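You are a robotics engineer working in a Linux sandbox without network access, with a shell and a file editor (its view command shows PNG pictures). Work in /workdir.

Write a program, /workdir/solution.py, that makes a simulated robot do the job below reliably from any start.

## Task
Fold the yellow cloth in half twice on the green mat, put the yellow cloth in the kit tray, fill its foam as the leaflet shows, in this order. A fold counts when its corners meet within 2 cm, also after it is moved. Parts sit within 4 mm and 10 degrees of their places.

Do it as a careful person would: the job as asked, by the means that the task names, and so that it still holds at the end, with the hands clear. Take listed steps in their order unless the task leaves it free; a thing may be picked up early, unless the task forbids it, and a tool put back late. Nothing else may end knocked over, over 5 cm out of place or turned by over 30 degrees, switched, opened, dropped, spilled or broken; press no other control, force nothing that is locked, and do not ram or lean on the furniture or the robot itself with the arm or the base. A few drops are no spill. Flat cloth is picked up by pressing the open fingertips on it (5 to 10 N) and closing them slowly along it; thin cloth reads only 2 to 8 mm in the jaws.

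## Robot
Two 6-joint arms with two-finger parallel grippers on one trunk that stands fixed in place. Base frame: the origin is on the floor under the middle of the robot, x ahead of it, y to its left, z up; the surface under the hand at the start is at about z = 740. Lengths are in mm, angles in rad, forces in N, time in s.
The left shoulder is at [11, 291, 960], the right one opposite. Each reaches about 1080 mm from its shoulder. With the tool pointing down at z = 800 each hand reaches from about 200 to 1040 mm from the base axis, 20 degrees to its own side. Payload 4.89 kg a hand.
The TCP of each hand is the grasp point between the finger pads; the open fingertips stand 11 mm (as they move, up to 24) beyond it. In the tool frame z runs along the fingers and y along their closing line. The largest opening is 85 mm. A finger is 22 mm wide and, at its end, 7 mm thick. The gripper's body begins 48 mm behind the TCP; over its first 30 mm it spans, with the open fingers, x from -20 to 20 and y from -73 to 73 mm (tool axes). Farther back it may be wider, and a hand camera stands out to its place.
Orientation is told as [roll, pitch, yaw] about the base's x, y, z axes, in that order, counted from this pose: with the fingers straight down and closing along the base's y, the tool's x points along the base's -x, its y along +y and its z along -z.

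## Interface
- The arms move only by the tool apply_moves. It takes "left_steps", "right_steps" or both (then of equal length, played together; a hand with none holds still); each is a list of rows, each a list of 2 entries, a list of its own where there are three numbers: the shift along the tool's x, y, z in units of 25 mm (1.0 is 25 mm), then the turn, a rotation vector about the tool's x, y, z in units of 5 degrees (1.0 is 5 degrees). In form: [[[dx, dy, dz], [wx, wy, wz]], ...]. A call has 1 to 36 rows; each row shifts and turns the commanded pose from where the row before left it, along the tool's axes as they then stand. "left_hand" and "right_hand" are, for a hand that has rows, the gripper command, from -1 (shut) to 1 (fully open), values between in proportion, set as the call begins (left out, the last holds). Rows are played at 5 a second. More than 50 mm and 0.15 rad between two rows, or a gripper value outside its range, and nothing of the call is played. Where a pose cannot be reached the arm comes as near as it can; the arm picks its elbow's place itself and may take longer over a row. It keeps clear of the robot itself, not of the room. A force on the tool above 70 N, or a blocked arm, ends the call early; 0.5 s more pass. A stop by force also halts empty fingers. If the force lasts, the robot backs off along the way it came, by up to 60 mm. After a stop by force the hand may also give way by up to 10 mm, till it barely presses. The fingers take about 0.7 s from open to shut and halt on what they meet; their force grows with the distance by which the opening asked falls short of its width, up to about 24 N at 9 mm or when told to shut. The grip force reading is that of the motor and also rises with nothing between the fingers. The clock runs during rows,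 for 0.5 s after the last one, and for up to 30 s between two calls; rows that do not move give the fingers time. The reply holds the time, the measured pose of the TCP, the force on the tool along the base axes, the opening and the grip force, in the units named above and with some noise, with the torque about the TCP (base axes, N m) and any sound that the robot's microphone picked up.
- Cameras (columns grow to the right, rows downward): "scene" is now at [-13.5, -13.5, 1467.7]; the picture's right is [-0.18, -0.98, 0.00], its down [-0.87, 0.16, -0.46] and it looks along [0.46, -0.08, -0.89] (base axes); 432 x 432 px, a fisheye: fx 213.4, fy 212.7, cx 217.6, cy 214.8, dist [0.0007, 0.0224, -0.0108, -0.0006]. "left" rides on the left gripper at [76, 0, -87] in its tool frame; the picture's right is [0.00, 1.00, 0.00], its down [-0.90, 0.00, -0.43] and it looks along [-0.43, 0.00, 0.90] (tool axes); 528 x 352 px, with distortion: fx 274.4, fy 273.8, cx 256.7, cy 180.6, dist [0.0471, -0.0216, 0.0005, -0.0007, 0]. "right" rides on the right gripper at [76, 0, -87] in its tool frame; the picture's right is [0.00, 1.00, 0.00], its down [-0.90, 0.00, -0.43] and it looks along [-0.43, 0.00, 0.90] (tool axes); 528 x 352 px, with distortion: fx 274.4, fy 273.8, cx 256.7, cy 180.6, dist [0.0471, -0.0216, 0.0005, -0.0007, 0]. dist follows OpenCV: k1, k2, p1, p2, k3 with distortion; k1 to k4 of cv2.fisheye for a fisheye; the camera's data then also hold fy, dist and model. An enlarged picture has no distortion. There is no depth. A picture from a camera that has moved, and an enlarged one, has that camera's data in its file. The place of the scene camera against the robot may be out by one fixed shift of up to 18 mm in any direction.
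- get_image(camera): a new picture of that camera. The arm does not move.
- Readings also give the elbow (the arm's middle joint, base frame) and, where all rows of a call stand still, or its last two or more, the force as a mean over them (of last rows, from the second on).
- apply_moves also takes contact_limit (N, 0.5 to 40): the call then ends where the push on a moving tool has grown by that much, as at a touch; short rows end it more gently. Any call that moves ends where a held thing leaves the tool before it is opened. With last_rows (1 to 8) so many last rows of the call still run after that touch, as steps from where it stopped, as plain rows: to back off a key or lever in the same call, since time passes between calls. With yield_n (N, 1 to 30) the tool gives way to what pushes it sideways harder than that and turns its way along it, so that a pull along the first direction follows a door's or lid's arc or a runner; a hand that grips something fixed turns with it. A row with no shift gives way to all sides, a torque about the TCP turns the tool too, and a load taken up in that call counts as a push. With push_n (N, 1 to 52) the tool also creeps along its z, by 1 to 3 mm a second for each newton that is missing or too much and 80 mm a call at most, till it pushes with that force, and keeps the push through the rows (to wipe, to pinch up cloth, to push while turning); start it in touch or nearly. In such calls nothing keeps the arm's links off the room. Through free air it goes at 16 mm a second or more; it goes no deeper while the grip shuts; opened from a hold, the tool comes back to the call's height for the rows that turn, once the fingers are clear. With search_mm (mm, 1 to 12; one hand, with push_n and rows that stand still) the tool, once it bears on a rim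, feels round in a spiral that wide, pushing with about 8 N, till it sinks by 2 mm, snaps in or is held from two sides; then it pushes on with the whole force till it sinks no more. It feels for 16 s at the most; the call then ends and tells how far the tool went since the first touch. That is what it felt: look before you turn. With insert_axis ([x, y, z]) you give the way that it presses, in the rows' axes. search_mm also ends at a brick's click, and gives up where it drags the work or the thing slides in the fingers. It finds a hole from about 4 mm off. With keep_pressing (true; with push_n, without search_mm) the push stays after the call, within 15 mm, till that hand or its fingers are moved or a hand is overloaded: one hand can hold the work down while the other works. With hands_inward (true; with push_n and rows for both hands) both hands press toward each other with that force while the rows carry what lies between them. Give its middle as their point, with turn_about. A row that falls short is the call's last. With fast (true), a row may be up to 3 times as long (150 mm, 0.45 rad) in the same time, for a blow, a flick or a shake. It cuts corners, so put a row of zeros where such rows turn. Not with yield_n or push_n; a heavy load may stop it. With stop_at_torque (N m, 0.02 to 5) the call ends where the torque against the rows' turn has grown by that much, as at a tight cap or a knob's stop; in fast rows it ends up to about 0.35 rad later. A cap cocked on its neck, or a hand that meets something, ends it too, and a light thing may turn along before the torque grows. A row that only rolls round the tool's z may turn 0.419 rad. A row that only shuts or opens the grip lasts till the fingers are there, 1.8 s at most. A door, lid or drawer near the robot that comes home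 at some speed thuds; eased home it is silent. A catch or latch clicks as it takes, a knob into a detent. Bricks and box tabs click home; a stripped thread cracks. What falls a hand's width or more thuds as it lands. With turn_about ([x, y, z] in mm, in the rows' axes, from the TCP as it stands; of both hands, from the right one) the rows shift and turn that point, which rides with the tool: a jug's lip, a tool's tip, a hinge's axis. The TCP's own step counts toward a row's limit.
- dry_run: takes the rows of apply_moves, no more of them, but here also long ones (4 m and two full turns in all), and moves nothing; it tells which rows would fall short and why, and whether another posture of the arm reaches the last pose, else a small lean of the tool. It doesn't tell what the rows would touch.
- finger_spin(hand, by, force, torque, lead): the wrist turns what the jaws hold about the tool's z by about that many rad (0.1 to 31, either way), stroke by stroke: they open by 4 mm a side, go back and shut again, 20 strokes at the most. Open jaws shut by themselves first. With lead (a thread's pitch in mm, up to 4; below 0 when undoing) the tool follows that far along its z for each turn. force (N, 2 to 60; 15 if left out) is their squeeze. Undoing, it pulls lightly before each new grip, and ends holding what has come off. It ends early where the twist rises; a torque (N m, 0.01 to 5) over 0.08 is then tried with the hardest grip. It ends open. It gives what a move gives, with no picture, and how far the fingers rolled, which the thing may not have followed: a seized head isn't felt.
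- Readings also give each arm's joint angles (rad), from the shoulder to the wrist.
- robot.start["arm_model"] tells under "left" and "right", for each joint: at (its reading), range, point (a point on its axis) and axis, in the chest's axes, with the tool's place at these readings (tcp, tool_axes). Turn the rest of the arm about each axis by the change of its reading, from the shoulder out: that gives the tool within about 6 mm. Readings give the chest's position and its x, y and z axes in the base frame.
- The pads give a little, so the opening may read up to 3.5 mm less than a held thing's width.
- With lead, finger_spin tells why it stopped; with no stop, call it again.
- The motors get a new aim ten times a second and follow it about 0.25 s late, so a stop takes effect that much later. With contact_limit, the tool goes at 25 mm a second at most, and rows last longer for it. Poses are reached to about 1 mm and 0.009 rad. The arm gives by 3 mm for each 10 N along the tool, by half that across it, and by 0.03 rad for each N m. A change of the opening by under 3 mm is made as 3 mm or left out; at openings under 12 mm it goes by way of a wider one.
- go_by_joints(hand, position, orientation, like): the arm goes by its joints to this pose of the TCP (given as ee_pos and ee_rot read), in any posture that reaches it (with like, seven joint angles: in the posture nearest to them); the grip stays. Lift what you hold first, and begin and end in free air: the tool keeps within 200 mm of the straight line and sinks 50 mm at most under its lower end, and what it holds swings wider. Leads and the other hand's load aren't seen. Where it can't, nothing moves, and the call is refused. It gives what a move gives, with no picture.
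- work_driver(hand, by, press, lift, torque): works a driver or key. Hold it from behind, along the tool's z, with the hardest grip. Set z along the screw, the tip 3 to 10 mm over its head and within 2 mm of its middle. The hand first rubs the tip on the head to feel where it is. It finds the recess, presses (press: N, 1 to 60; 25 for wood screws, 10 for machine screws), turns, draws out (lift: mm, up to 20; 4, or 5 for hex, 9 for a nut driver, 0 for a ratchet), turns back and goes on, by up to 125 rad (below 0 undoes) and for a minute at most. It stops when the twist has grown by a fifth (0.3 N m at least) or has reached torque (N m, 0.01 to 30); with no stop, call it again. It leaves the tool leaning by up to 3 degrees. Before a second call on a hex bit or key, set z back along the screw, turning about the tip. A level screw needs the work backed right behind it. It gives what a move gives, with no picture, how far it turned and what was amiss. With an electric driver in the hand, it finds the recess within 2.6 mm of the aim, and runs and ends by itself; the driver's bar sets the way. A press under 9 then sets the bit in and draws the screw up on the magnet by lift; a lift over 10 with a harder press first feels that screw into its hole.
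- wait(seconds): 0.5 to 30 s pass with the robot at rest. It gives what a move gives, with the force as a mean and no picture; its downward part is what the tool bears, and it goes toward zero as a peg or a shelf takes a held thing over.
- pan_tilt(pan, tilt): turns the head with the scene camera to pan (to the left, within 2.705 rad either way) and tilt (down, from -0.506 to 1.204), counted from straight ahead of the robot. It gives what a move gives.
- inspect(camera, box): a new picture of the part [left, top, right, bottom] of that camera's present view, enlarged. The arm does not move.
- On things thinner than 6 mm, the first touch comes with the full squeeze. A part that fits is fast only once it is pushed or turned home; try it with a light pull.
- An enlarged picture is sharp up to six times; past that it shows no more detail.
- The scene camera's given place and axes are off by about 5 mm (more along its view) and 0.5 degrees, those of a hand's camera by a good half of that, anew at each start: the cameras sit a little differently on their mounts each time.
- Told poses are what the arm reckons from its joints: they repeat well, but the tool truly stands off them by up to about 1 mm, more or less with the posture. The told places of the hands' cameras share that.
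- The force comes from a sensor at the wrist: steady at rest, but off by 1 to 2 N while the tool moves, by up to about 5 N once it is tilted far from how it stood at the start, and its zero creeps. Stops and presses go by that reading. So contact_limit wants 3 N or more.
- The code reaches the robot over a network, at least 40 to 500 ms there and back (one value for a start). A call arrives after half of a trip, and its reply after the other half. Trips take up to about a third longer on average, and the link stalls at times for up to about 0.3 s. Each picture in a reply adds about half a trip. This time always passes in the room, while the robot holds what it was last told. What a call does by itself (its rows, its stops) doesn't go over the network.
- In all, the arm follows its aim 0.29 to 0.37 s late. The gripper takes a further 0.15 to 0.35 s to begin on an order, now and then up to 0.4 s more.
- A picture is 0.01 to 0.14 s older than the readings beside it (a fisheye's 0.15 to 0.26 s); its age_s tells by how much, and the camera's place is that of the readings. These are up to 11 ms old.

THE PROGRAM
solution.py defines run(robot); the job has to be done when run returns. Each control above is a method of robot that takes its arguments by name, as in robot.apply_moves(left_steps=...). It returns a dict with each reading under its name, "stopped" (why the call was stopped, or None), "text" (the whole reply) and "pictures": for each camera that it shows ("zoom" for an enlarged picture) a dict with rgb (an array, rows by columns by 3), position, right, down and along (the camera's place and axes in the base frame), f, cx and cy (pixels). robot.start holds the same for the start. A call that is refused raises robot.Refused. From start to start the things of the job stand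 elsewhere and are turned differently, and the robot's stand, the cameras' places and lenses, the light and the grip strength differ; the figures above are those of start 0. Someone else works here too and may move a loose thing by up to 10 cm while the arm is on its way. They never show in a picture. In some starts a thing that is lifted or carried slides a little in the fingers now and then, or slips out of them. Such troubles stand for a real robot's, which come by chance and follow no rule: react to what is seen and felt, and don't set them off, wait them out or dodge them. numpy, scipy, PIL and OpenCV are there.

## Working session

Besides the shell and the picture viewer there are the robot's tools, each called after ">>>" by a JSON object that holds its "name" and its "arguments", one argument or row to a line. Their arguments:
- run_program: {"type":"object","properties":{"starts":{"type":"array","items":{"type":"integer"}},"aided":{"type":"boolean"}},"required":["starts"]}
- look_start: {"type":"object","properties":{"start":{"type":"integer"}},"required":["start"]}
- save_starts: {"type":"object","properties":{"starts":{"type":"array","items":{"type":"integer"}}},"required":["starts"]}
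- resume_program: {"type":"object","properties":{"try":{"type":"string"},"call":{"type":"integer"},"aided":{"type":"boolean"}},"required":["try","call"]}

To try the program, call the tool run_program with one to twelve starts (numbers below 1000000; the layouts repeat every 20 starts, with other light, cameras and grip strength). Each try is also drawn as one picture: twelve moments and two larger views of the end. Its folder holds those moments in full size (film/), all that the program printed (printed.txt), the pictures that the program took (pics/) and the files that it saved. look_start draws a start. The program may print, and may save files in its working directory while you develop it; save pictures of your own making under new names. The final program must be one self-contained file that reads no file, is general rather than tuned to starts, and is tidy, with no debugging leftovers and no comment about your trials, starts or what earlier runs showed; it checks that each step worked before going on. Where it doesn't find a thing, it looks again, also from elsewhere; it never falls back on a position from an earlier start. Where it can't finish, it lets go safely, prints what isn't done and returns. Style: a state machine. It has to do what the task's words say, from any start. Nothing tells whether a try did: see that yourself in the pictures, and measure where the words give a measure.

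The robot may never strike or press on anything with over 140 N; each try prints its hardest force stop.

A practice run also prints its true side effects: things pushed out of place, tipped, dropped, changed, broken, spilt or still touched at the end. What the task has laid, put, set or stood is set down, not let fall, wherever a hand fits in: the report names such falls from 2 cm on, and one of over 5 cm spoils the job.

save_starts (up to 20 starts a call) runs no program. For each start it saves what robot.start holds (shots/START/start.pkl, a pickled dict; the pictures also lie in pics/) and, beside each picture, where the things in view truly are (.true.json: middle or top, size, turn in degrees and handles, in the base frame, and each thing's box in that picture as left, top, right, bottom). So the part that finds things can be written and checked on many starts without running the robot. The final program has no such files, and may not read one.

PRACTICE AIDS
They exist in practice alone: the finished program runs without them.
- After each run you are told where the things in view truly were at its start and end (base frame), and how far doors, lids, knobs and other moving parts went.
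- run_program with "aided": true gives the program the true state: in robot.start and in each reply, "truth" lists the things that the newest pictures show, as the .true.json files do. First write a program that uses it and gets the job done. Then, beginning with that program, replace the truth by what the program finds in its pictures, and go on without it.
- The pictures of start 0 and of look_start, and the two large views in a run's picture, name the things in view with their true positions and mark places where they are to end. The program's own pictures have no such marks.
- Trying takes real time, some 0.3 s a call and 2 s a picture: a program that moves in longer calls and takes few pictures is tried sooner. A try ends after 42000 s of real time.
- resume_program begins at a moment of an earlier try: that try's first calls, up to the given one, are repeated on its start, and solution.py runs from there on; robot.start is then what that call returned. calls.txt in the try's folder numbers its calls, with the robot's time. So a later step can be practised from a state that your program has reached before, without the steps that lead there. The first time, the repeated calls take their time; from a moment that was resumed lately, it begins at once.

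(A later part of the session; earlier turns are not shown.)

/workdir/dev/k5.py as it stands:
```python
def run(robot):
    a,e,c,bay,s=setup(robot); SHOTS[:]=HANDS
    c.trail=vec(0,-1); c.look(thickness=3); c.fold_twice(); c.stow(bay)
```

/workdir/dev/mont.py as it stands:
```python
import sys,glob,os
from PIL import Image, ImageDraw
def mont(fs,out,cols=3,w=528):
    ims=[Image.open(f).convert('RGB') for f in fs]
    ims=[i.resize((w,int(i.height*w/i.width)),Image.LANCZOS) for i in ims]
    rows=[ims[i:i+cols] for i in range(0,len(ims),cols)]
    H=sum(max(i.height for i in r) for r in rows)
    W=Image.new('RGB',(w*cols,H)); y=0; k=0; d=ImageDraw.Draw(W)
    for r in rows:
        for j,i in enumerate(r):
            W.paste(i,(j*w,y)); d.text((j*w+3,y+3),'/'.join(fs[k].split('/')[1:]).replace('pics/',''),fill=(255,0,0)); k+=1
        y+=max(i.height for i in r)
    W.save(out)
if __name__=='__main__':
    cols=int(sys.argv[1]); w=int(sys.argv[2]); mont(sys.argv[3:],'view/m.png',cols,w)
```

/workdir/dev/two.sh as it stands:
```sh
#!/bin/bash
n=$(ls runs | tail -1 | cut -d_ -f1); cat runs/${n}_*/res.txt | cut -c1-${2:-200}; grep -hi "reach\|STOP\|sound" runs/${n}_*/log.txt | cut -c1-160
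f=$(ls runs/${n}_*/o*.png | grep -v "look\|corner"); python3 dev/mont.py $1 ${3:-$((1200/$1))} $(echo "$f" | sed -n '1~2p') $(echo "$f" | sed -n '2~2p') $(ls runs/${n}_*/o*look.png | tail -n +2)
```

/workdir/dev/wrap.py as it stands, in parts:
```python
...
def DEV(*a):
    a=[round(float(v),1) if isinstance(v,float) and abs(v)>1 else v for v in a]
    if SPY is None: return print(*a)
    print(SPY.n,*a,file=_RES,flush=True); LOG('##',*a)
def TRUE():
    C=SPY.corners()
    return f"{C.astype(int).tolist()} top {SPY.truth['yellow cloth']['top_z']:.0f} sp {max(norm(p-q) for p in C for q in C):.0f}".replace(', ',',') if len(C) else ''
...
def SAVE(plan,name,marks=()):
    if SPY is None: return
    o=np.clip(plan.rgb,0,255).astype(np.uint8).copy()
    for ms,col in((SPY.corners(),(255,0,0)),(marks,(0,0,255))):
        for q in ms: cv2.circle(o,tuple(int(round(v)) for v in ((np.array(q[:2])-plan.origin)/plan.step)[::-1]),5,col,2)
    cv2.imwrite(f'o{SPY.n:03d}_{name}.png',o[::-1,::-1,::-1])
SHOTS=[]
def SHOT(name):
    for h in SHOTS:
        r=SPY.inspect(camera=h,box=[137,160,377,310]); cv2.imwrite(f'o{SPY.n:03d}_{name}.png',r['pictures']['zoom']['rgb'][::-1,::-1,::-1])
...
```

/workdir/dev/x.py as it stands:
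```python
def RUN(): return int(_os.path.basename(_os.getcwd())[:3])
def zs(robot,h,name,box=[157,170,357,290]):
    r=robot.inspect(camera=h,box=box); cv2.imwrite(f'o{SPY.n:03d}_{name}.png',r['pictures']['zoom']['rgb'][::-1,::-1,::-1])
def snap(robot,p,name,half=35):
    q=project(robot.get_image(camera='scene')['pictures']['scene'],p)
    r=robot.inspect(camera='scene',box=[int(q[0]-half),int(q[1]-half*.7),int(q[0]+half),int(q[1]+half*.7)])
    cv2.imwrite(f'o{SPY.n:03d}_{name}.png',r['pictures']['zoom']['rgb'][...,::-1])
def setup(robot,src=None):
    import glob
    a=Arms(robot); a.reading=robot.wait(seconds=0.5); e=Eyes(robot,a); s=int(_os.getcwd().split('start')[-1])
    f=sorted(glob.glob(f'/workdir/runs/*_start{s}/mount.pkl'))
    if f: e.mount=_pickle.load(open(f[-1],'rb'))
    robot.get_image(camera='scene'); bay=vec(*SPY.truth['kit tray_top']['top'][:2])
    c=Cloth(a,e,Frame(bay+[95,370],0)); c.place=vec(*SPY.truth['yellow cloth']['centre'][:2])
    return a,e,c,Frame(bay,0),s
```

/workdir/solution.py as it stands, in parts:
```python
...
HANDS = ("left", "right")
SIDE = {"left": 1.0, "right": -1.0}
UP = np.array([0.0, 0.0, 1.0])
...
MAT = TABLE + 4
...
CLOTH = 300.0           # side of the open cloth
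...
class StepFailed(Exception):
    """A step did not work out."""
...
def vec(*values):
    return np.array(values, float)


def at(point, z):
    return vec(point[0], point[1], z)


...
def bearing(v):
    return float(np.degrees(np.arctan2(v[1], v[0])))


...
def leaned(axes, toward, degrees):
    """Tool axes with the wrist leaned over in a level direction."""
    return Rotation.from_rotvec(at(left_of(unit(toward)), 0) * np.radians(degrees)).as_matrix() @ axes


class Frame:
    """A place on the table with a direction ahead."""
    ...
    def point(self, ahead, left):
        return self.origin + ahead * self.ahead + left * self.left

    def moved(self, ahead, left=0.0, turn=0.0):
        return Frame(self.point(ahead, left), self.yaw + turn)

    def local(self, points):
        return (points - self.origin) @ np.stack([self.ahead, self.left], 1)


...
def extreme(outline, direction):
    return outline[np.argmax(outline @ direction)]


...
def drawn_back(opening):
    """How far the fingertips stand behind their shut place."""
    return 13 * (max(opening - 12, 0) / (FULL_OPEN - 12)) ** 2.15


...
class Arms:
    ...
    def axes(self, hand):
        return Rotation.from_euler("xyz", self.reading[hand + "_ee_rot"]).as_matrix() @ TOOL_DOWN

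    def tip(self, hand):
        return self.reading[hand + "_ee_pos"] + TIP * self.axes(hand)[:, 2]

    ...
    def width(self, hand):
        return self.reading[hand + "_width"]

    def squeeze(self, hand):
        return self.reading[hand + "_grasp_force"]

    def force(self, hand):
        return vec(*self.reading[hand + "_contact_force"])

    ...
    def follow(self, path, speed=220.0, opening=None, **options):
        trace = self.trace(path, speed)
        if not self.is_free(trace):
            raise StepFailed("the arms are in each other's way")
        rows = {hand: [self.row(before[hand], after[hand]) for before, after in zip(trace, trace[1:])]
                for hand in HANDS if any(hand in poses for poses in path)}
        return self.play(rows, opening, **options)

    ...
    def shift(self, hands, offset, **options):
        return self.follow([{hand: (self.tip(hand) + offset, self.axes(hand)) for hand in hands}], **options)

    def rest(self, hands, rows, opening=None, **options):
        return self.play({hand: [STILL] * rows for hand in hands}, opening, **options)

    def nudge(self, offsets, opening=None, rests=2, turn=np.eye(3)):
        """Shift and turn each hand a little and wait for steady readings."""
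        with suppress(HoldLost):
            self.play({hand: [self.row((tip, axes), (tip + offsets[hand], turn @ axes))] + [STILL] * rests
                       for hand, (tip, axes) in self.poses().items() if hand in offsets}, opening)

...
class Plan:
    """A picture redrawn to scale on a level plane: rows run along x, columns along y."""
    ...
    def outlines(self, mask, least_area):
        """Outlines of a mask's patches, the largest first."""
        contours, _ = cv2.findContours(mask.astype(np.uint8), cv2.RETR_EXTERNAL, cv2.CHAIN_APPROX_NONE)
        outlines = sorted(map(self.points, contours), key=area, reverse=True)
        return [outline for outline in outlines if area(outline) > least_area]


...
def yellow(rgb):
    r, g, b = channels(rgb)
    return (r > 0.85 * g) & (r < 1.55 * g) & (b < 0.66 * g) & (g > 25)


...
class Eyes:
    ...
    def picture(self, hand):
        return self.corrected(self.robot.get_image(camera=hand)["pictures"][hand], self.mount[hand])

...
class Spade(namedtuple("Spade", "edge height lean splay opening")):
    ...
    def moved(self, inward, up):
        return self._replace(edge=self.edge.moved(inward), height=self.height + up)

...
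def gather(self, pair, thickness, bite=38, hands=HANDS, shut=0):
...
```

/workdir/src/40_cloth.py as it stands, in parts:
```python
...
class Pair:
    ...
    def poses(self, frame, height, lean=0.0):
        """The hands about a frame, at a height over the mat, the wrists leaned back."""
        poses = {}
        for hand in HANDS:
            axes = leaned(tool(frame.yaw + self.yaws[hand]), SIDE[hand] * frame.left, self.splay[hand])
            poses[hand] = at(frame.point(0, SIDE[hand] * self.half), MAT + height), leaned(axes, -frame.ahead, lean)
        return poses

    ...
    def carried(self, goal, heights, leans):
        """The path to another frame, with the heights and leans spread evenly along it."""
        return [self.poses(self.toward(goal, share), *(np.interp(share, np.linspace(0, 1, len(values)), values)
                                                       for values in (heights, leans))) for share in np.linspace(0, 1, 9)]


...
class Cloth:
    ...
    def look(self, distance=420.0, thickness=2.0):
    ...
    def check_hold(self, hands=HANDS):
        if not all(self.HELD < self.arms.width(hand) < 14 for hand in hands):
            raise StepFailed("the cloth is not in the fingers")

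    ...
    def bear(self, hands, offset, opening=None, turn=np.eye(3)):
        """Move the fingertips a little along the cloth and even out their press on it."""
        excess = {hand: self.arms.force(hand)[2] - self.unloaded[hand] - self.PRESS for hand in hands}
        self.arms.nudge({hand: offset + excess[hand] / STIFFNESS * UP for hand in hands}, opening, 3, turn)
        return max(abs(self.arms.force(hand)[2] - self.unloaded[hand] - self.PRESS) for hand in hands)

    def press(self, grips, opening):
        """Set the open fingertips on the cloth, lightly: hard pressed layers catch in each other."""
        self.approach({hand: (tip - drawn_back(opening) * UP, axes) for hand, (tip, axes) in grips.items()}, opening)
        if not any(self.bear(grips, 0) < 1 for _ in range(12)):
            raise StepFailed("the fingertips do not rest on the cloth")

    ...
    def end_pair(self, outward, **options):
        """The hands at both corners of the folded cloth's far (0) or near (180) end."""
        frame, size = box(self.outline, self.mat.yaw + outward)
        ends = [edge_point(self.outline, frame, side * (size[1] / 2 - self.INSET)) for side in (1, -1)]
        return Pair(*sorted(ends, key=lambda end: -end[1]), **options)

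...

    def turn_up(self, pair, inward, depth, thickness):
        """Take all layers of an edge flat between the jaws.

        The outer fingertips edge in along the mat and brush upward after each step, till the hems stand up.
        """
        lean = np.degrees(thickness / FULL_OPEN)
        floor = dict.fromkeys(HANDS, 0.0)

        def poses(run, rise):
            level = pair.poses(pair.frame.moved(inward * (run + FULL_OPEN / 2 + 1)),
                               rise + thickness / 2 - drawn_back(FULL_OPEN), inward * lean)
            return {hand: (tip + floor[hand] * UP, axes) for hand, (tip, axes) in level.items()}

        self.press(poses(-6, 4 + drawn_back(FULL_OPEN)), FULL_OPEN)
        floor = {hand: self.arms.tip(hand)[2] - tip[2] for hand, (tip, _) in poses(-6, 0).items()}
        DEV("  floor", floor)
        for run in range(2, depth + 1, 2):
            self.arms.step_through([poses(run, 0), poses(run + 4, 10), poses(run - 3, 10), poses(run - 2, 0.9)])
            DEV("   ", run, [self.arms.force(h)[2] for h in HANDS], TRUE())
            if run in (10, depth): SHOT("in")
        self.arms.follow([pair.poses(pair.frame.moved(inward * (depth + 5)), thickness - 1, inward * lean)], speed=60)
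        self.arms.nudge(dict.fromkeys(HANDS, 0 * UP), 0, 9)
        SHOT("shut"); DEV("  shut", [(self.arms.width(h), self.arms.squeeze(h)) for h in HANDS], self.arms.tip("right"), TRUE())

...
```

>>> {"name": "resume_program", "arguments": {
  "try": "068_start3",
  "call": 184,
  "aided": true
}}

```text
start 3: the program ran to its end; ended at 419 s after 22 calls; force stops 0; side effects: none; picture: runs/074_start3/film.png
truly, at the start (base frame, mm): yellow cloth middle [759.0, 264.0, 759.0], its own corners [[721.0, 332.0, 761.0], [681.0, 264.0, 745.0], [849.0, 171.0, 746.0], [891.0, 317.0, 745.0]], 32% lying open; green mat top [725.0, 180.0, 744.0], turned 90.0 degrees; kit tray top [630.0, -190.0, 744.0], turned -90.0 degrees; blue spray bottle middle [647.0, -431.0, 789.0], turned -131.0 degrees; red primer bottle middle [664.0, -379.0, 774.0], turned -6.0 degrees; green wax tube middle [808.0, -374.0, 780.0], turned 58.0 degrees; pocket squeegee middle [559.0, -345.0, 789.0], turned -90.0 degrees; felt block middle [470.0, -422.0, 770.0], turned -134.0 degrees; kit tray middle [680.0, -190.0, 755.0], turned -90.0 degrees
truly, at the end (base frame, mm): yellow cloth middle [764.0, 77.0, 748.0], its own corners [[825.0, 10.0, 763.0], [827.0, 15.0, 761.0], [829.0, 9.0, 748.0], [836.0, 5.0, 748.0]], 26% lying open; green mat top [725.0, 180.0, 744.0], turned 90.0 degrees; blue spray bottle middle [647.0, -431.0, 789.0], turned -131.0 degrees; pocket squeegee middle [559.0, -345.0, 789.0], turned -90.0 degrees; felt block middle [470.0, -422.0, 770.0], turned -134.0 degrees; kit tray middle [680.0, -190.0, 755.0], turned -90.0 degrees; wax tin middle [480.0, 735.0, 748.0], turned -100.0 degrees; brush middle [580.0, 745.0, 749.0], turned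 -96.0 degrees; cleaning kit leaflet middle [984.0, -285.0, 873.0], turned -90.0 degrees
```

```bash
cd /workdir && for n in 072 073 074; do echo $n; cat runs/${n}_*/res.txt | cut -c1-230; done
```

```text
072
5 look 44756 [304. 152.] 0.0 [[557,6,745],[558,11,747],[849,9,749],[856,5,750]] top 757 sp 299
12 9 0.8 [[557,6,745],[558,11,747],[849,9,749],[856,5,750]] top 756 sp 299
13 6 10 [[557,6,745],[558,11,747],[850,9,749],[856,5,750]] top 758 sp 299
14 8 0 [[557,7,745],[558,11,747],[850,9,749],[856,5,750]] top 759 sp 299
15 0 -5 [[557,7,745],[558,11,747],[850,9,749],[856,5,750]] top 756 sp 299
19 shut 0.0 30.7 [[557,7,745],[558,11,747],[850,9,749],[856,5,750]] top 755 sp 299
22 2 10 [[557,7,745],[558,11,747],[850,9,749],[856,5,750]] top 755 sp 299
23 5 10 [[557,7,745],[558,11,747],[850,9,749],[856,5,750]] top 755 sp 299
24 8 10 [[557,7,745],[558,11,747],[850,9,749],[856,5,750]] top 755 sp 299
073
5 look 22879 [155. 153.] -0.44760894775390625 [[558,6,745],[554,12,745],[550,10,751],[553,7,751]] top 763 sp 11
13   pinned [1.6, 1.3] [[558,6,745],[554,12,745],[550,10,751],[553,7,751]] top 763 sp 11
14     49.0 [(49.9, 2.3), (49.7, 2.1)] [[558,6,745],[554,12,745],[550,10,751],[553,7,751]] top 763 sp 11
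15     45.0 [(45.1, 1.0), (46.1, 1.6)] [[558,6,745],[554,12,745],[550,11,751],[553,7,750]] top 763 sp 11
16     41.0 [(41.5, 1.6), (41.3, 1.4)] [[558,6,745],[555,12,745],[554,11,751],[555,7,754]] top 761 sp 10
17     37.0 [(37.9, 0.8), (35.5, 1.7)] [[561,7,745],[559,13,745],[559,10,749],[558,6,759]] top 763 sp 16
18     33.0 [(32.9, 0.5), (31.7, 0.1)] [[566,6,745],[565,11,746],[567,10,750],[562,6,766]] top 768 sp 21
19     29.0 [(27.1, 0.7), (27.6, 0.6)] [[568,6,745],[568,11,747],[569,9,751],[565,6,768]] top 770 sp 23
20     25.0 [(24.5, 0.5), (24.0, 0.8)] [[571,6,745],[571,12,747],[570,9,752],[568,6,771]] top 772 sp 26
23     21.0 [(19.7, 0.6), (20.4, 0.6)] [[575,6,745],[575,12,747],[574,9,752],[572,5,772]] top 774 sp 27
24     17.0 [(16.1, 1.2), (15.6, 0.3)] [[580,6,745],[580,11,747],[579,9,753],[576,5,773]] top 774 sp 28
25     13.0 [(12.5, 3.2), (13.2, 2.8)] [[584,7,745],[583,11,748],[582,9,754],[581,4,775]] top 775 sp 30
26     9.0 [(10.3, 5.8), (10.3, 9.5)] [[587,7,745],[586,12,749],[585,10,754],[584,5,777]] top 778 sp 32
27   shut [(7.9, 25.9), (7.2, 37.7)] [[589,7,748],[588,12,751],[587,10,757],[584,6,780]] top 780 sp 32
33   hangs [6.5, 6.5] [ 725.2 -253.4  910.9] [[723,-261,910],[722,-255,912],[720,-256,917],[711,-256,940]] top 940 sp 33
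34   laid [array([ 1.1, -0.9,  1.4]), array([1.1, 0.9, 2.9])] [[600,-260,755],[600,-255,759],[600,-256,765],[599,-255,789]] top 789 sp 34
35 open [[581,-262,745],[580,-255,756],[580,-256,761],[579,-257,771]] top 771 sp 27
41 look 21554 [149. 155.] 2.3 [[578,-262,745],[576,-257,746],[577,-258,750],[574,-260,759]] top 766 sp 15
074
5 look 22186 [150. 157.] 0.0 [[820,10,765],[821,15,763],[829,10,748],[836,5,749]] top 765 sp 23
9 22 [0.  0.3 0.4] [[832,11,754],[834,15,754],[829,10,748],[836,5,748]] top 763 sp 12 [[823,10,764],[824,15,763],[829,10,748],[836,5,749]] top 764 sp 21
12 42 [-0.1 -0.2  0.4] [[832,11,756],[834,15,754],[829,10,748],[836,5,749]] top 763 sp 11 [[825,10,763],[826,15,762],[829,10,748],[836,5,748]] top 764 sp 20
15 62 [-0.4  0.2  0.3] [[830,10,759],[832,15,757],[829,10,748],[836,5,749]] top 762 sp 13 [[825,10,763],[827,15,761],[829,10,748],[836,5,748]] top 763 sp 19
18 82 [-0.1  0.4  0.4] [[829,10,760],[831,15,758],[829,10,748],[836,5,749]] top 762 sp 14 [[825,10,763],[827,15,761],[829,10,748],[836,5,748]] top 763 sp 19
21 102 [0.1 0.5 0.6] [[826,10,762],[828,15,760],[829,10,748],[836,5,748]] top 762 sp 18 [[825,10,763],[827,15,761],[829,9,748],[836,5,748]] top 763 sp 19
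22 FAILED a pose is out of reach
```

```bash
cd /workdir && python3 dev/mont.py 4 330 $(ls runs/073*/o*.png) $(ls runs/072*/o*in.png | head -1) $(ls runs/074*/o*.png)
```

```text
(no output)
```

View /workdir/view/m.png

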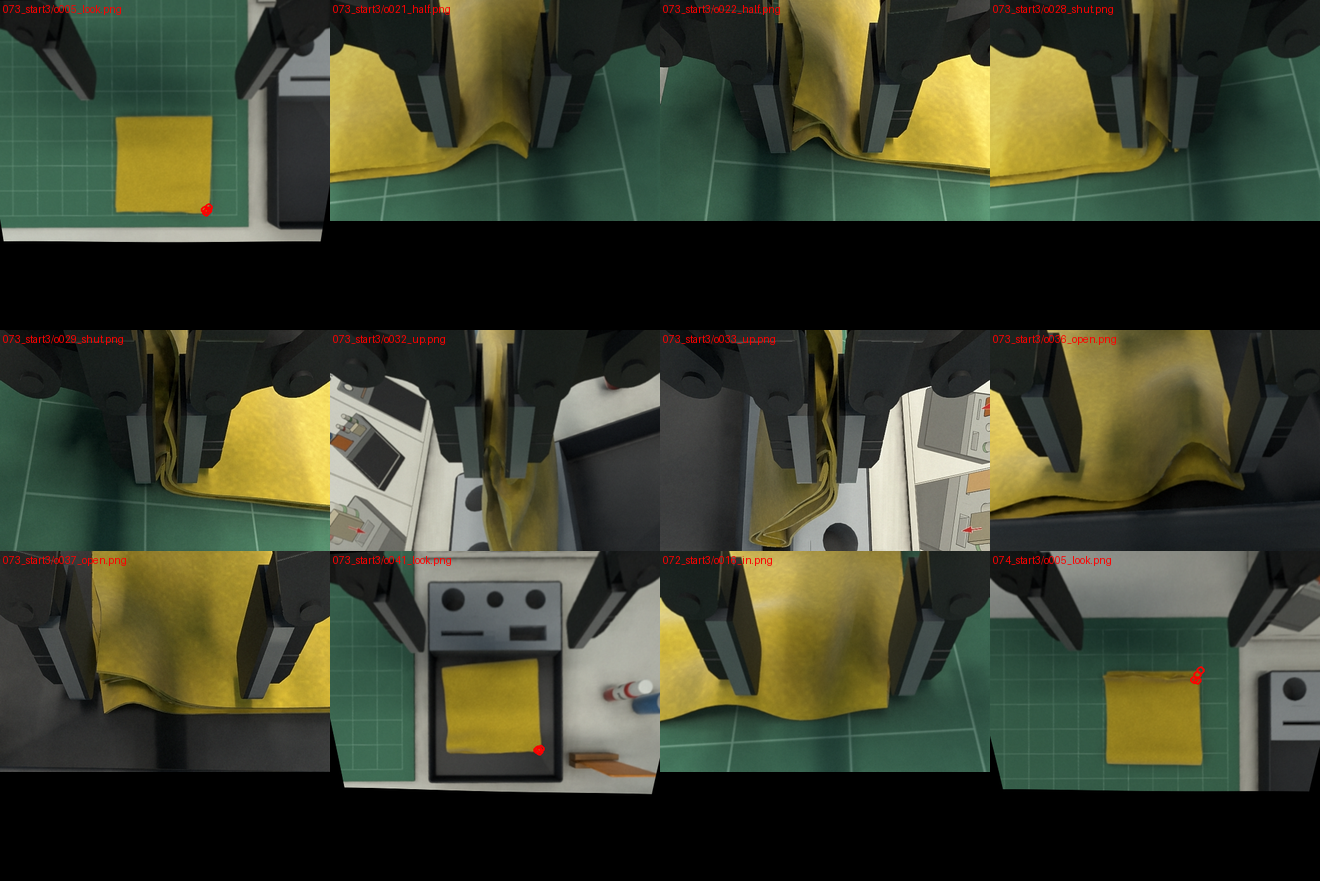

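```bash
cd /workdir
python3 - <<'E'
s=open('src/40_cloth.py').read()
i=s.index('    def turn_up(')
s=s[:i]+'''    def gather(self, pair, bite, thickness):
        """Take all layers at the near edge: the inner fingertips pin them while the outer ones push along the mat."""
        openings = np.arange(bite + 5, 6, -4.0)
        leans = np.minimum(np.degrees(thickness / openings), 12)
        self.press(pair.poses(pair.frame.moved(bite - openings[0] / 2), thickness / 2 + 3, leans[0]), openings[0])
        DEV("  pinned", [round(self.arms.tip(h)[2] - MAT, 1) for h in HANDS])
        for opening, lean in zip(openings[1:], np.diff(leans)):
            self.bear(HANDS, at(2 * pair.frame.ahead, drawn_back(opening + 4) - drawn_back(opening)), opening,
                      leaned(np.eye(3), -pair.frame.ahead, lean))
            if 21 < opening < 26: SHOT("half")
        self.arms.nudge(dict.fromkeys(HANDS, UP), 0, 7)
        DEV("  shut", [(self.arms.width(h), self.arms.squeeze(h)) for h in HANDS], TRUE())
        self.check_hold()

    def let_edge_go(self, pair, frame, bite):
        """Open the jaws away from the cloth, so that the gathered edge springs out, and leave upward."""
        self.arms.follow([pair.poses(frame.moved(-4), 13, 5)], opening=20)
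        SHOT("open"); DEV("  open", TRUE())
        self.arms.follow([pair.poses(frame.moved(-bite / 2), 14, 5)], speed=60, opening=bite + 10)
        SHOT("open"); DEV("  open", TRUE())
        self.arms.shift(HANDS, 45 * UP, speed=80)

    def corner_below(self, hand, end):
        """The corner on a hand's side of the end that lies on the mat, seen while the hand carries the other end."""
        plan = Plan(self.eyes.picture(hand), end.point(-20, SIDE[hand] * CLOTH / 4), 55, MAT + 3, 0.5)
        SAVE(plan, "corner")
        for outline in plan.outlines(yellow(plan.rgb), 300):
            return extreme(outline, SIDE[hand] * end.left - end.ahead)
        raise StepFailed("the cloth has moved during the fold")

    def fold_twice(self, bite=38):
        """Lift the cloth by its near end, lay half of it going ahead and the other half coming back."""
        pair = self.end_pair(180, splay=(4, 0))
        self.gather(pair, bite, 3.4)
        end, length = Frame((self.mat.origin[0] - 110, pair.frame.origin[1]), self.mat.yaw), CLOTH + 5 - bite
        self.arms.follow([pair.poses(pair.frame.moved(bite + 10), 40, 5), pair.poses(end.moved(20), 200, 5), pair.poses(end.moved(-60), length + 20, 5)], speed=120)
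        self.arms.rest(HANDS, 3)
        DEV("  hangs", TRUE())
        self.arms.follow([pair.poses(end.moved(ahead), length - drop, 5) for ahead, drop in
                          ((-60, -8), (-10, 9), (45, 29), (110, 62), (165, 137), (160, 159), (90 + bite, 175))], speed=90)
        self.arms.rest(HANDS, 1)
        fold, hems = (self.corner_below(hand, end) for hand in HANDS)
        goal = Frame(hems, bearing(fold - hems) - 90).moved(bite, pair.half + self.INSET)
        DEV("  goal", goal.yaw, end.local(hems), end.local(fold), TRUE())
        self.arms.follow([pair.poses(goal.moved(ahead), height, 5) for ahead, height in ((34, 47), (9, 21), (2, 12))], speed=90)
        DEV("  over", [self.arms.force(h) for h in HANDS], TRUE())
        self.let_edge_go(pair, goal, bite)
        self.place, self.trail = goal.point(CLOTH / 4 - bite, 0), goal.ahead
        self.look(300, 6)

    def stow(self, bay, bite=48):
        """Take the folded cloth by the edge where its corners meet and lay it in the tray."""
        pair = self.end_pair(180, splay=(3, 1))
        self.gather(pair, bite, 8.0)
        lift = pair.poses(pair.frame.moved(bite + 17), 45, 10)
        pair.frame, pair.splay = pair.frame.moved(120), {"left": 14, "right": -10}
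        self.arms.follow([lift, *pair.carried(bay.moved(95), (130, 170, 170), (10, 25))], speed=120)
        self.arms.rest(HANDS, 3)
        DEV("  hangs", [self.arms.width(h) for h in HANDS], self.arms.tip("right"), TRUE())
        self.arms.follow([pair.poses(bay.moved(ahead), height, lean) for ahead, height, lean in
                          ((80, 115, 25), (55, 92, 25), (20, 62, 15), (bite - 55, 30, 8), (bite - 72, 12, 5))], speed=70)
        DEV("  laid", [self.arms.force(h) for h in HANDS], TRUE())
        self.let_edge_go(pair, bay.moved(bite - 72), bite)
        self.place, self.trail = bay.origin, bay.ahead
        self.look(300, 8)
'''
open('src/40_cloth.py','w').write(s)
E
cat src/*.py dev/x.py dev/k5.py dev/wrap.py > solution.py
```

```text
(no output)
```

>>> {"name": "resume_program", "arguments": {
  "try": "053_start3",
  "call": 135,
  "aided": true
}}

```text
start 3: the program ran to its end; ended at 432 s after 76 calls; force stops 0; side effects: none; picture: runs/075_start3/film.png
truly, at the start (base frame, mm): yellow cloth middle [759.0, 264.0, 759.0], its own corners [[721.0, 332.0, 761.0], [681.0, 264.0, 745.0], [849.0, 171.0, 746.0], [891.0, 317.0, 745.0]], 32% lying open; green mat top [725.0, 180.0, 744.0], turned 90.0 degrees; kit tray top [630.0, -190.0, 744.0], turned -90.0 degrees; blue spray bottle middle [647.0, -431.0, 789.0], turned -131.0 degrees; red primer bottle middle [664.0, -379.0, 774.0], turned -6.0 degrees; green wax tube middle [808.0, -374.0, 780.0], turned 58.0 degrees; pocket squeegee middle [559.0, -345.0, 789.0], turned -90.0 degrees; felt block middle [470.0, -422.0, 770.0], turned -134.0 degrees; kit tray middle [680.0, -190.0, 755.0], turned -90.0 degrees
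truly, at the end (base frame, mm): yellow cloth middle [642.0, -189.0, 749.0], its own corners [[599.0, -255.0, 751.0], [591.0, -241.0, 762.0], [577.0, -255.0, 745.0], [588.0, -261.0, 747.0]], 26% lying open; green mat top [725.0, 180.0, 744.0], turned 90.0 degrees; kit tray top [630.0, -190.0, 744.0], turned -90.0 degrees; blue spray bottle middle [647.0, -431.0, 789.0], turned -131.0 degrees; red primer bottle middle [664.0, -379.0, 774.0], turned -6.0 degrees; green wax tube middle [808.0, -374.0, 780.0], turned 58.0 degrees; pocket squeegee middle [559.0, -345.0, 789.0], turned -90.0 degrees; felt block middle [470.0, -422.0, 770.0], turned -134.0 degrees; kit tray middle [680.0, -190.0, 755.0], turned -90.0 degrees; cleaning kit leaflet middle [984.0, -285.0, 873.0], turned -90.0 degrees
```

```bash
cd /workdir && bash dev/two.sh 6 200 230
```

```text
5 look 44768 [304. 152.] 0.0 [[557,6,745],[558,11,747],[849,9,749],[856,5,750]] top 757 sp 299
13   pinned [0.8, 0.1]
25   shut [(3.6, 37.6), (5.5, 7.5)] [[587,9,745],[586,12,749],[849,9,749],[856,5,750]] top 764 sp 270
27   hangs [[553,9,1031],[553,12,1035],[549,24,766],[554,17,761]] top 1047 sp 274
31   goal 0.397880961834602 [-20.  -65.5] [-21.   78.5] [[740,8,835],[740,12,839],[603,14,745],[591,15,745]] top 853 sp 176
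32   over [array([0.3, 0.7, 0.4]), array([0.1, 0.5, 0.1])] [[634,19,755],[633,22,759],[603,14,745],[591,15,745]] top 773 sp 45
35   open [[620,22,751],[622,24,758],[603,14,745],[591,14,745]] top 770 sp 35
38   open [[620,21,749],[619,23,750],[603,14,745],[591,14,745]] top 767 sp 30
42 look 23198 [156. 158.] -1.5 [[620,21,749],[619,23,750],[603,14,745],[591,14,745]] top 767 sp 30
49   pinned [1.3, 1.0]
63   shut [(7.9, 17.9), (4.3, 27.6)] [[634,22,749],[632,32,761],[626,12,745],[633,16,748]] top 775 sp 26
65   hangs [7.7, 4.3] [ 726.3 -254.7  913.3] [[726,-255,914],[722,-243,923],[697,-253,885],[725,-261,914]] top 935 sp 47
66   laid [array([ 0.9, -0.5,  0.8]), array([0.3, 0.1, 0.8])] [[605,-256,757],[605,-243,768],[577,-247,745],[604,-261,758]] top 781 sp 36
69   open [[601,-254,756],[595,-240,768],[577,-254,745],[594,-260,754]] top 777 sp 32
72   open [[599,-255,751],[591,-241,762],[577,-255,745],[588,-261,747]] top 770 sp 26
76 look 21648 [149. 156.] 1.5 [[599,-255,751],[591,-241,762],[577,-255,745],[588,-261,747]] top 770 sp 26
```

View /workdir/view/m.png

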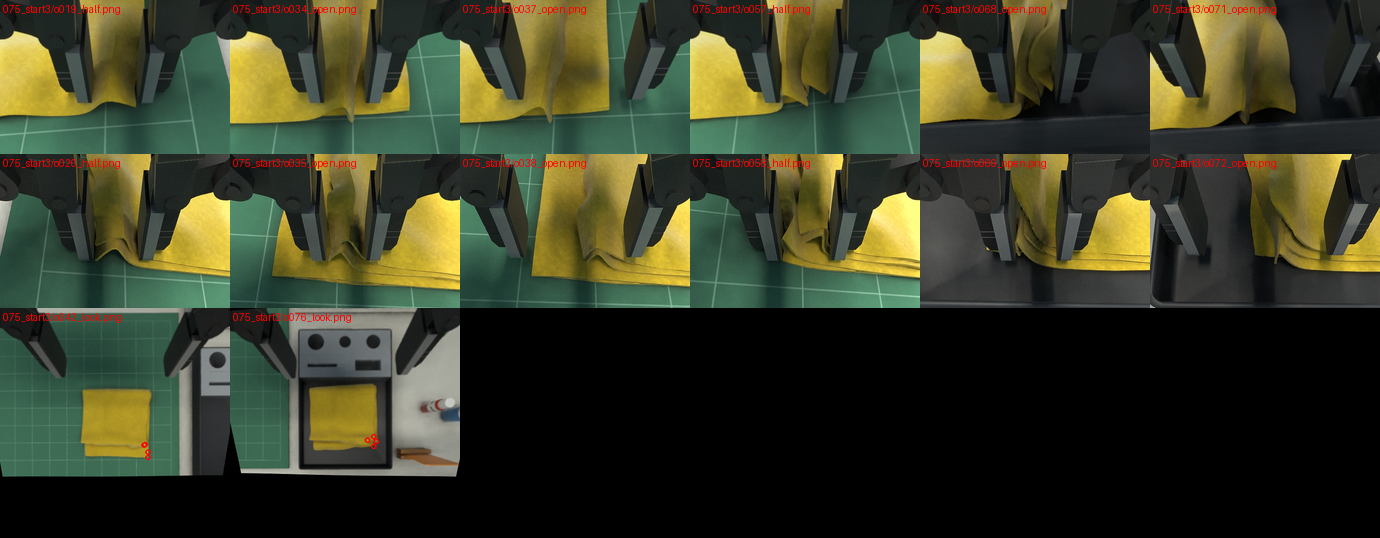

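```bash
cd /workdir
cat > dev/m2.py <<'E'
def run(robot):
    a,e,c,bay,s=setup(robot); SHOTS[:]=['right']
    DEV(a.tip('right'),TRUE())
    a.shift(HANDS,vec(-14,-6,12 if RUN()==76 else 25),speed=60); DEV(a.tip('right'),TRUE())
    a.nudge(dict.fromkeys(HANDS,0*UP),70,5); DEV('open',TRUE()); SHOT('open')
    a.shift(HANDS,35*UP); DEV('up',TRUE())
    a.rest(HANDS,5,0)
    P={h:a.tip(h) for h in HANDS}
    for z in (22,17,13,10,8,6):
        a.nudge({h:at(P[h],MAT+z)-a.tip(h) for h in HANDS}) if z<22 else a.follow([{h:(at(P[h],MAT+z),a.axes(h)) for h in HANDS}])
        DEV(z,[a.force(h)[2] for h in HANDS],TRUE())
        if z in (17,8): SHOT('press')
    a.shift(HANDS,35*UP); DEV('up',TRUE()); SHOT('up')
E
cat src/*.py dev/x.py dev/m2.py dev/wrap.py > solution.py
```

```text
(no output)
```

>>> {"name": "resume_program", "arguments": {
  "try": "075_start3",
  "call": 167,
  "aided": true
}}

```text
start 3: the program ran to its end; ended at 382 s after 17 calls; force stops 0; side effects: none; picture: runs/076_start3/film.png
truly, at the start (base frame, mm): yellow cloth middle [759.0, 264.0, 759.0], its own corners [[721.0, 332.0, 761.0], [681.0, 264.0, 745.0], [849.0, 171.0, 746.0], [891.0, 317.0, 745.0]], 32% lying open; green mat top [725.0, 180.0, 744.0], turned 90.0 degrees; kit tray top [630.0, -190.0, 744.0], turned -90.0 degrees; blue spray bottle middle [647.0, -431.0, 789.0], turned -131.0 degrees; red primer bottle middle [664.0, -379.0, 774.0], turned -6.0 degrees; green wax tube middle [808.0, -374.0, 780.0], turned 58.0 degrees; pocket squeegee middle [559.0, -345.0, 789.0], turned -90.0 degrees; felt block middle [470.0, -422.0, 770.0], turned -134.0 degrees; kit tray middle [680.0, -190.0, 755.0], turned -90.0 degrees
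truly, at the end (base frame, mm): yellow cloth middle [663.0, 82.0, 748.0], its own corners [[591.0, 16.0, 747.0], [592.0, 17.0, 749.0], [603.0, 14.0, 745.0], [591.0, 14.0, 745.0]], 25% lying open; green mat top [725.0, 180.0, 744.0], turned 90.0 degrees; kit tray top [630.0, -190.0, 744.0], turned -90.0 degrees; green wax tube middle [808.0, -374.0, 780.0], turned 58.0 degrees; kit tray middle [680.0, -190.0, 755.0], turned -90.0 degrees
```

>>> {"name": "resume_program", "arguments": {
  "try": "075_start3",
  "call": 167,
  "aided": true
}}

```text
start 3: the program ran to its end; ended at 382 s after 17 calls; force stops 0; side effects: none; picture: runs/077_start3/film.png
truly, at the start (base frame, mm): yellow cloth middle [759.0, 264.0, 759.0], its own corners [[721.0, 332.0, 761.0], [681.0, 264.0, 745.0], [849.0, 171.0, 746.0], [891.0, 317.0, 745.0]], 32% lying open; green mat top [725.0, 180.0, 744.0], turned 90.0 degrees; kit tray top [630.0, -190.0, 744.0], turned -90.0 degrees; blue spray bottle middle [647.0, -431.0, 789.0], turned -131.0 degrees; red primer bottle middle [664.0, -379.0, 774.0], turned -6.0 degrees; green wax tube middle [808.0, -374.0, 780.0], turned 58.0 degrees; pocket squeegee middle [559.0, -345.0, 789.0], turned -90.0 degrees; felt block middle [470.0, -422.0, 770.0], turned -134.0 degrees; kit tray middle [680.0, -190.0, 755.0], turned -90.0 degrees
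truly, at the end (base frame, mm): yellow cloth middle [660.0, 83.0, 749.0], its own corners [[587.0, 18.0, 745.0], [588.0, 18.0, 748.0], [603.0, 14.0, 745.0], [591.0, 14.0, 745.0]], 26% lying open; green mat top [725.0, 180.0, 744.0], turned 90.0 degrees; kit tray top [630.0, -190.0, 744.0], turned -90.0 degrees; kit tray middle [680.0, -190.0, 755.0], turned -90.0 degrees
```

```bash
cd /workdir && for n in 076 077; do echo $n; cat runs/${n}_*/res.txt | cut -c1-230; done; python3 dev/mont.py 4 330 runs/076*/o*.png runs/077*/o*.png
```

```text
076
2 [635.9  26.3 755.6] [[634,19,755],[634,22,759],[603,14,745],[591,15,745]] top 773 sp 46
3 [621.6  20.6 767.7] [[620,13,767],[619,17,771],[603,14,745],[591,15,745]] top 784 sp 38
4 open [[596,16,748],[596,18,750],[603,14,745],[591,14,745]] top 764 sp 12
6 up [[596,16,748],[596,18,750],[603,14,745],[591,14,745]] top 764 sp 12
8 22 [0.9, 0.4] [[596,16,748],[596,18,750],[603,14,745],[591,14,745]] top 764 sp 12
9 17 [0.8, 0.6] [[596,16,748],[596,18,750],[603,14,745],[591,14,745]] top 763 sp 12
11 13 [0.5, 0.5] [[596,16,748],[597,17,750],[603,14,745],[591,14,745]] top 762 sp 12
12 10 [0.7, 0.6] [[596,16,748],[596,17,751],[603,14,745],[591,14,745]] top 761 sp 12
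13 8 [0.0, 0.4] [[590,16,746],[590,17,748],[603,14,745],[591,14,745]] top 760 sp 14
15 6 [0.5, 0.8] [[590,16,747],[591,17,748],[603,14,745],[591,14,745]] top 760 sp 13
16 up [[591,16,747],[592,17,749],[603,14,745],[591,14,745]] top 760 sp 12
077
2 [635.9  26.3 755.6] [[634,19,755],[634,22,759],[603,14,745],[591,15,745]] top 773 sp 46
3 [621.7  20.3 781.1] [[620,13,780],[619,16,784],[603,14,745],[591,15,745]] top 798 sp 48
4 open [[587,18,745],[588,18,748],[603,14,745],[591,14,745]] top 764 sp 16
6 up [[587,18,745],[588,18,748],[603,14,745],[591,14,745]] top 764 sp 16
8 22 [0.7, 0.6] [[587,18,745],[588,18,748],[603,14,745],[591,14,745]] top 764 sp 16
9 17 [0.6, 0.5] [[587,18,745],[588,18,748],[603,14,745],[591,14,745]] top 764 sp 16
11 13 [0.7, 0.2] [[587,18,745],[588,18,748],[603,14,745],[591,14,745]] top 764 sp 16
12 10 [-0.2, 0.5] [[587,18,745],[588,18,748],[603,14,745],[591,14,745]] top 764 sp 16
13 8 [0.1, 0.4] [[587,18,745],[588,18,748],[603,14,745],[591,14,745]] top 764 sp 16
15 6 [0.6, 1.1] [[587,18,745],[588,18,748],[603,14,745],[591,14,747]] top 764 sp 16
16 up [[587,18,745],[588,18,748],[603,14,745],[591,14,745]] top 764 sp 16
```

View /workdir/view/m.png

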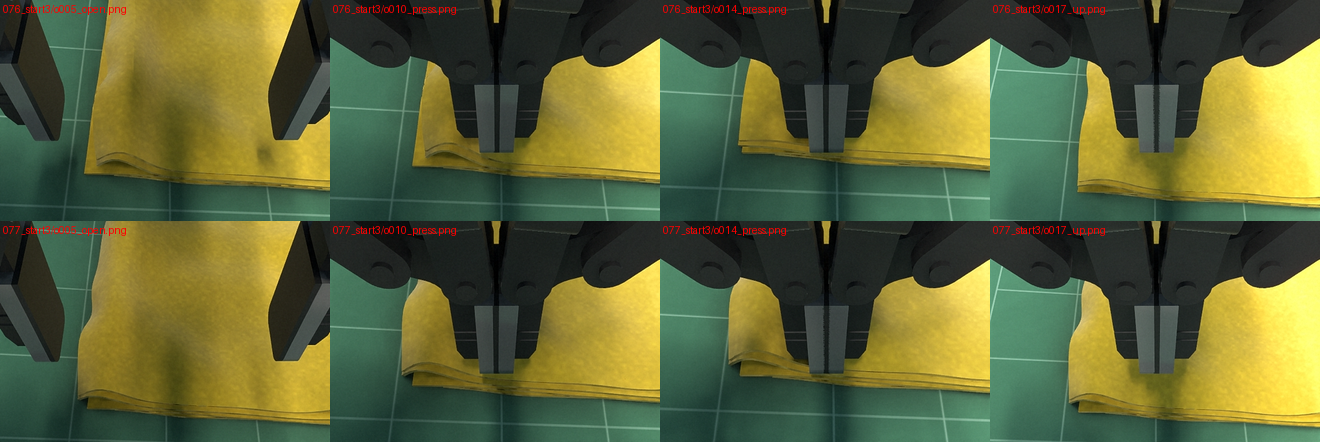

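```bash
cd /workdir
for s in 8 10 11; do echo == $s; cut -c1-150 runs/050_start$s/res.txt | head -30; done; ls runs | grep 050; python3 dev/mont.py 7 200 $(for s in 8 10 11; do ls runs/050_start$s/o*look.png | head -7; done); cat dev/j1.py
```

```text
== 8
15 calibrate left [0.34, 0.32, 1.66, 0.14, 0.14, -0.26] 278 264 0.132
21 mat [19.3 28.5] [-2.7  0.5] 0.0
27 look 32988 [231. 200.] -22.7 [[672,286,745],[611,240,745],[788,169,745],[808,329,745]] top 798 sp 216
33   pinch 60 {'left': 4.3}
42 look 32494 [254. 190.] 37.8 [[550,99,754],[494,86,741],[690,74,745],[661,225,745]] top 794 sp 217
48   pinch 50 {'left': 2.5, 'right': 3.1}
50   gap 205 1.0 [[549,155,805],[542,-20,807],[556,-24,1020],[534,180,1034]] top 1069 sp 303
56 look 55925 [270. 240.] 0.320084810256958 [[565,167,745],[586,17,770],[785,-17,752],[807,179,748]] top 779 sp 287
62   pinch 50 {'left': 2.5, 'right': 3.1}
64   gap 214 -1.0 [[831,192,1039],[803,-5,1053],[818,-31,858],[845,175,819]] top 1079 sp 298
70 look 55858 [266. 251.] 0.0 [[551,193,745],[526,14,754],[763,-49,746],[782,190,745]] top 785 sp 322
76   pinch 50 {'left': 2.8, 'right': 4.0}
78   gap 221 1.0 [[527,175,804],[472,-52,827],[532,-51,1051],[536,193,1035]] top 1076 sp 335
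84 look 69990 [283. 270.] 4.1 [[568,174,745],[589,-77,750],[814,-52,755],[805,184,745]] top 774 sp 339
90   pinch 50 {'left': 2.5, 'right': 8.1}
91 FAILED stopped in row 11 (right hand): the held thing left the tool; the commanded pose is now the measured one
== 10
15 calibrate left [5.15, 1.07, 2.98, -0.1, -0.13, 0.13] 266 252 0.16
21 mat [18.6 -7.3] [-1.4 -1.3] 0.0
27 look 33491 [246. 171.] 0.0 [[732,224,764],[683,152,745],[863,86,745],[898,235,745]] top 792 sp 230
33   pinch 60 {'left': 5.5}
39 look 28935 [222. 180.] -0.400665283203125 [[565,95,749],[547,40,745],[694,-11,750],[701,168,745]] top 800 sp 200
45   pinch 50 {'left': 2.9, 'right': 3.5}
47   gap 252 1.0 [[536,167,806],[498,-83,852],[534,-71,1047],[539,208,1035]] top 1072 sp 346
53 look 75142 [274. 294.] 6.9 [[568,177,751],[612,-97,745],[837,-68,748],[807,204,745]] top 775 sp 364
59   pinch 50 {'left': 2.4, 'right': 2.4}
61   gap 279 -1.0 [[829,221,1039],[842,-71,1025],[849,-86,825],[830,203,805]] top 1064 sp 375
67 look 77382 [274. 308.] -1.2 [[550,220,745],[576,-74,748],[780,-88,750],[801,208,745]] top 759 sp 384
73   pinch 50 {'left': 2.0, 'right': 7.7}
75   gap 238 1.0 [[544,-61,797],[536,-27,1064],[562,187,1045],[538,197,813]] top 1072 sp 351
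81 look 70578 [287. 270.] -1.7 [[563,-27,745],[838,-23,759],[794,185,745],[584,212,745]] top 763 sp 346
87   pinch 50 {'left': 2.4, 'right': 1.5}
89   gap 249 -1.0 [[836,-32,1008],[851,-44,823],[841,189,800],[833,206,1034]] top 1062 sp 328
95 look 68740 [272. 279.] -2.1 [[595,-71,745],[773,-37,755],[804,189,745],[562,204,745]] top 773 sp 334
101   pinch 50 {'left': 2.9, 'right': 0.0}
106   pinch 56 {'right': 3.5}
108   gap 240 1.0 [[531,-76,832],[533,-46,1061],[548,194,1029],[547,191,817]] top 1071 sp 340
114 look 71147 [275. 274.] 0.0 [[584,-45,745],[835,-41,759],[818,190,745],[581,203,745]] top 770 sp 352
120   pinch 50 {'left': 4.0, 'right': 3.3}
122   gap 269 -1.0 [[835,209,1050],[831,-58,1058],[821,-69,850],[829,186,829]] top 1067 sp 343
128 look 70380 [242. 308.] -3.9 [[554,209,758],[538,-56,760],[753,-94,745],[775,196,745]] top 772 sp 363
134   pinch 50 {'left': 2.9, 'right': 2.9}
136   gap 278 1.0 [[544,193,803],[562,-49,859],[541,-80,1038],[536,217,1035]] top 1070 sp 360
142 look 76244 [273. 302.] 1.8 [[570,202,745],[617,-59,745],[821,-78,745],[809,217,745]] top 764 sp 376
148   pinch 50 {'left': 2.4, 'right': 2.4}
150   gap 281 -1.0 [[828,223,1037],[840,-63,1025],[841,-108,852],[824,176,805]] top 1065 sp 379
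156 look 74661 [268. 308.] -7.8 [[557,221,745],[571,-59,751],[751,-114,744],[800,176,745]] top 761 sp 387
== 11
15 calibrate left [3.49, -0.82, -0.43, 0.09, 0.2, 0.21] 280 250 0.222
18 mat [-5.3 -3.6] [1.7 1.4] 0.0
24 look 27832 [222. 169.] 7.5 [[697,321,745],[642,253,745],[825,234,745],[802,373,745]] top 798 sp 200
30   pinch 60 {'left': 5.6}
36 look 24520 [191. 170.] 16.4 [[571,167,763],[522,125,741],[701,113,745],[639,226,746]] top 799 sp 179
42   pinch 50 {'left': 2.4, 'right': 2.0}
44   gap 222 1.0 [[542,230,800],[480,-6,819],[558,-1,1015],[544,242,1035]] top 1063 sp 335
50 look 70909 [275. 278.] 2.0 [[568,239,745],[605,-33,745],[789,-14,755],[809,242,745]] top 773 sp 342
56   pinch 50 {'left': 2.4, 'right': 4.4}
58   gap 268 -1.0 [[842,262,1016],[837,-27,1051],[846,-35,837],[819,242,821]] top 1072 sp 354
64 look 69893 [259. 287.] -2.8 [[583,259,745],[551,-18,759],[749,-27,750],[792,247,745]] top 776 sp 358
70   pinch 50 {'left': 2.8, 'right': 3.2}
72   gap 271 1.0 [[536,232,805],[500,-34,845],[550,-24,1040],[539,267,1035]] top 1073 sp 358
78 look 74638 [274. 292.] 6.9 [[575,235,746],[626,-47,752],[822,-25,748],[813,262,745]] top 770 sp 361
84   pinch 50 {'left': 2.4, 'right': 3.6}
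86   gap 267 -1.0 [[835,266,1036],[834,-24,1030],[848,-39,824],[860,251,806]] top 1064 sp 372
92 look 77219 [274. 301.] -1.7 [[560,261,745],[554,-22,754],[788,-42,753],[805,251,745]] top 771 sp 379
98   pinch 50 {'left': 2.4, 'right': 2.4}
100   gap 277 1.0 [[526,254,799],[548,-23,827],[534,-29,1038],[541,268,1035]] top 1065 sp 371
106 look 77253 [274. 307.] 1.7 [[569,253,745],[599,-38,745],[810,-31,745],[811,264,745]] top 764 sp 372
112   pinch 50 {'left': 0.0, 'right': 9.2}
117   pinch 56 {'left': 0.0}
122   pinch 62 {'left': 0.0}
122 FAILED the fingers did not catch the cloth
050_start10
050_start11
050_start12
050_start13
050_start14
050_start15
050_start8
050_start9
def run(robot):
    arms=Arms(robot); eyes=Eyes(robot,arms)
    m=eyes.survey(mat_green,40000)
    eyes.calibrate('left',m+vec(-90,-50)); _pickle.dump(eyes.mount,open('mount.pkl','wb'))
    mat=eyes.find_mat(m); bay=vec(*SPY.truth['kit tray_top']['top'][:2]); DEV('mat',m-bay-[95,370],mat.origin-bay-[95,370],mat.yaw)
    cloth=Cloth(arms,eyes,mat)
    try:
        cloth.spread(); DEV('FOLD1'); cloth.fold_once(); DEV('FOLD2'); cloth.fold_twice(); DEV('STOW'); cloth.stow(Frame(bay,0))
    except StepFailed as e: DEV('FAILED',e)
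```

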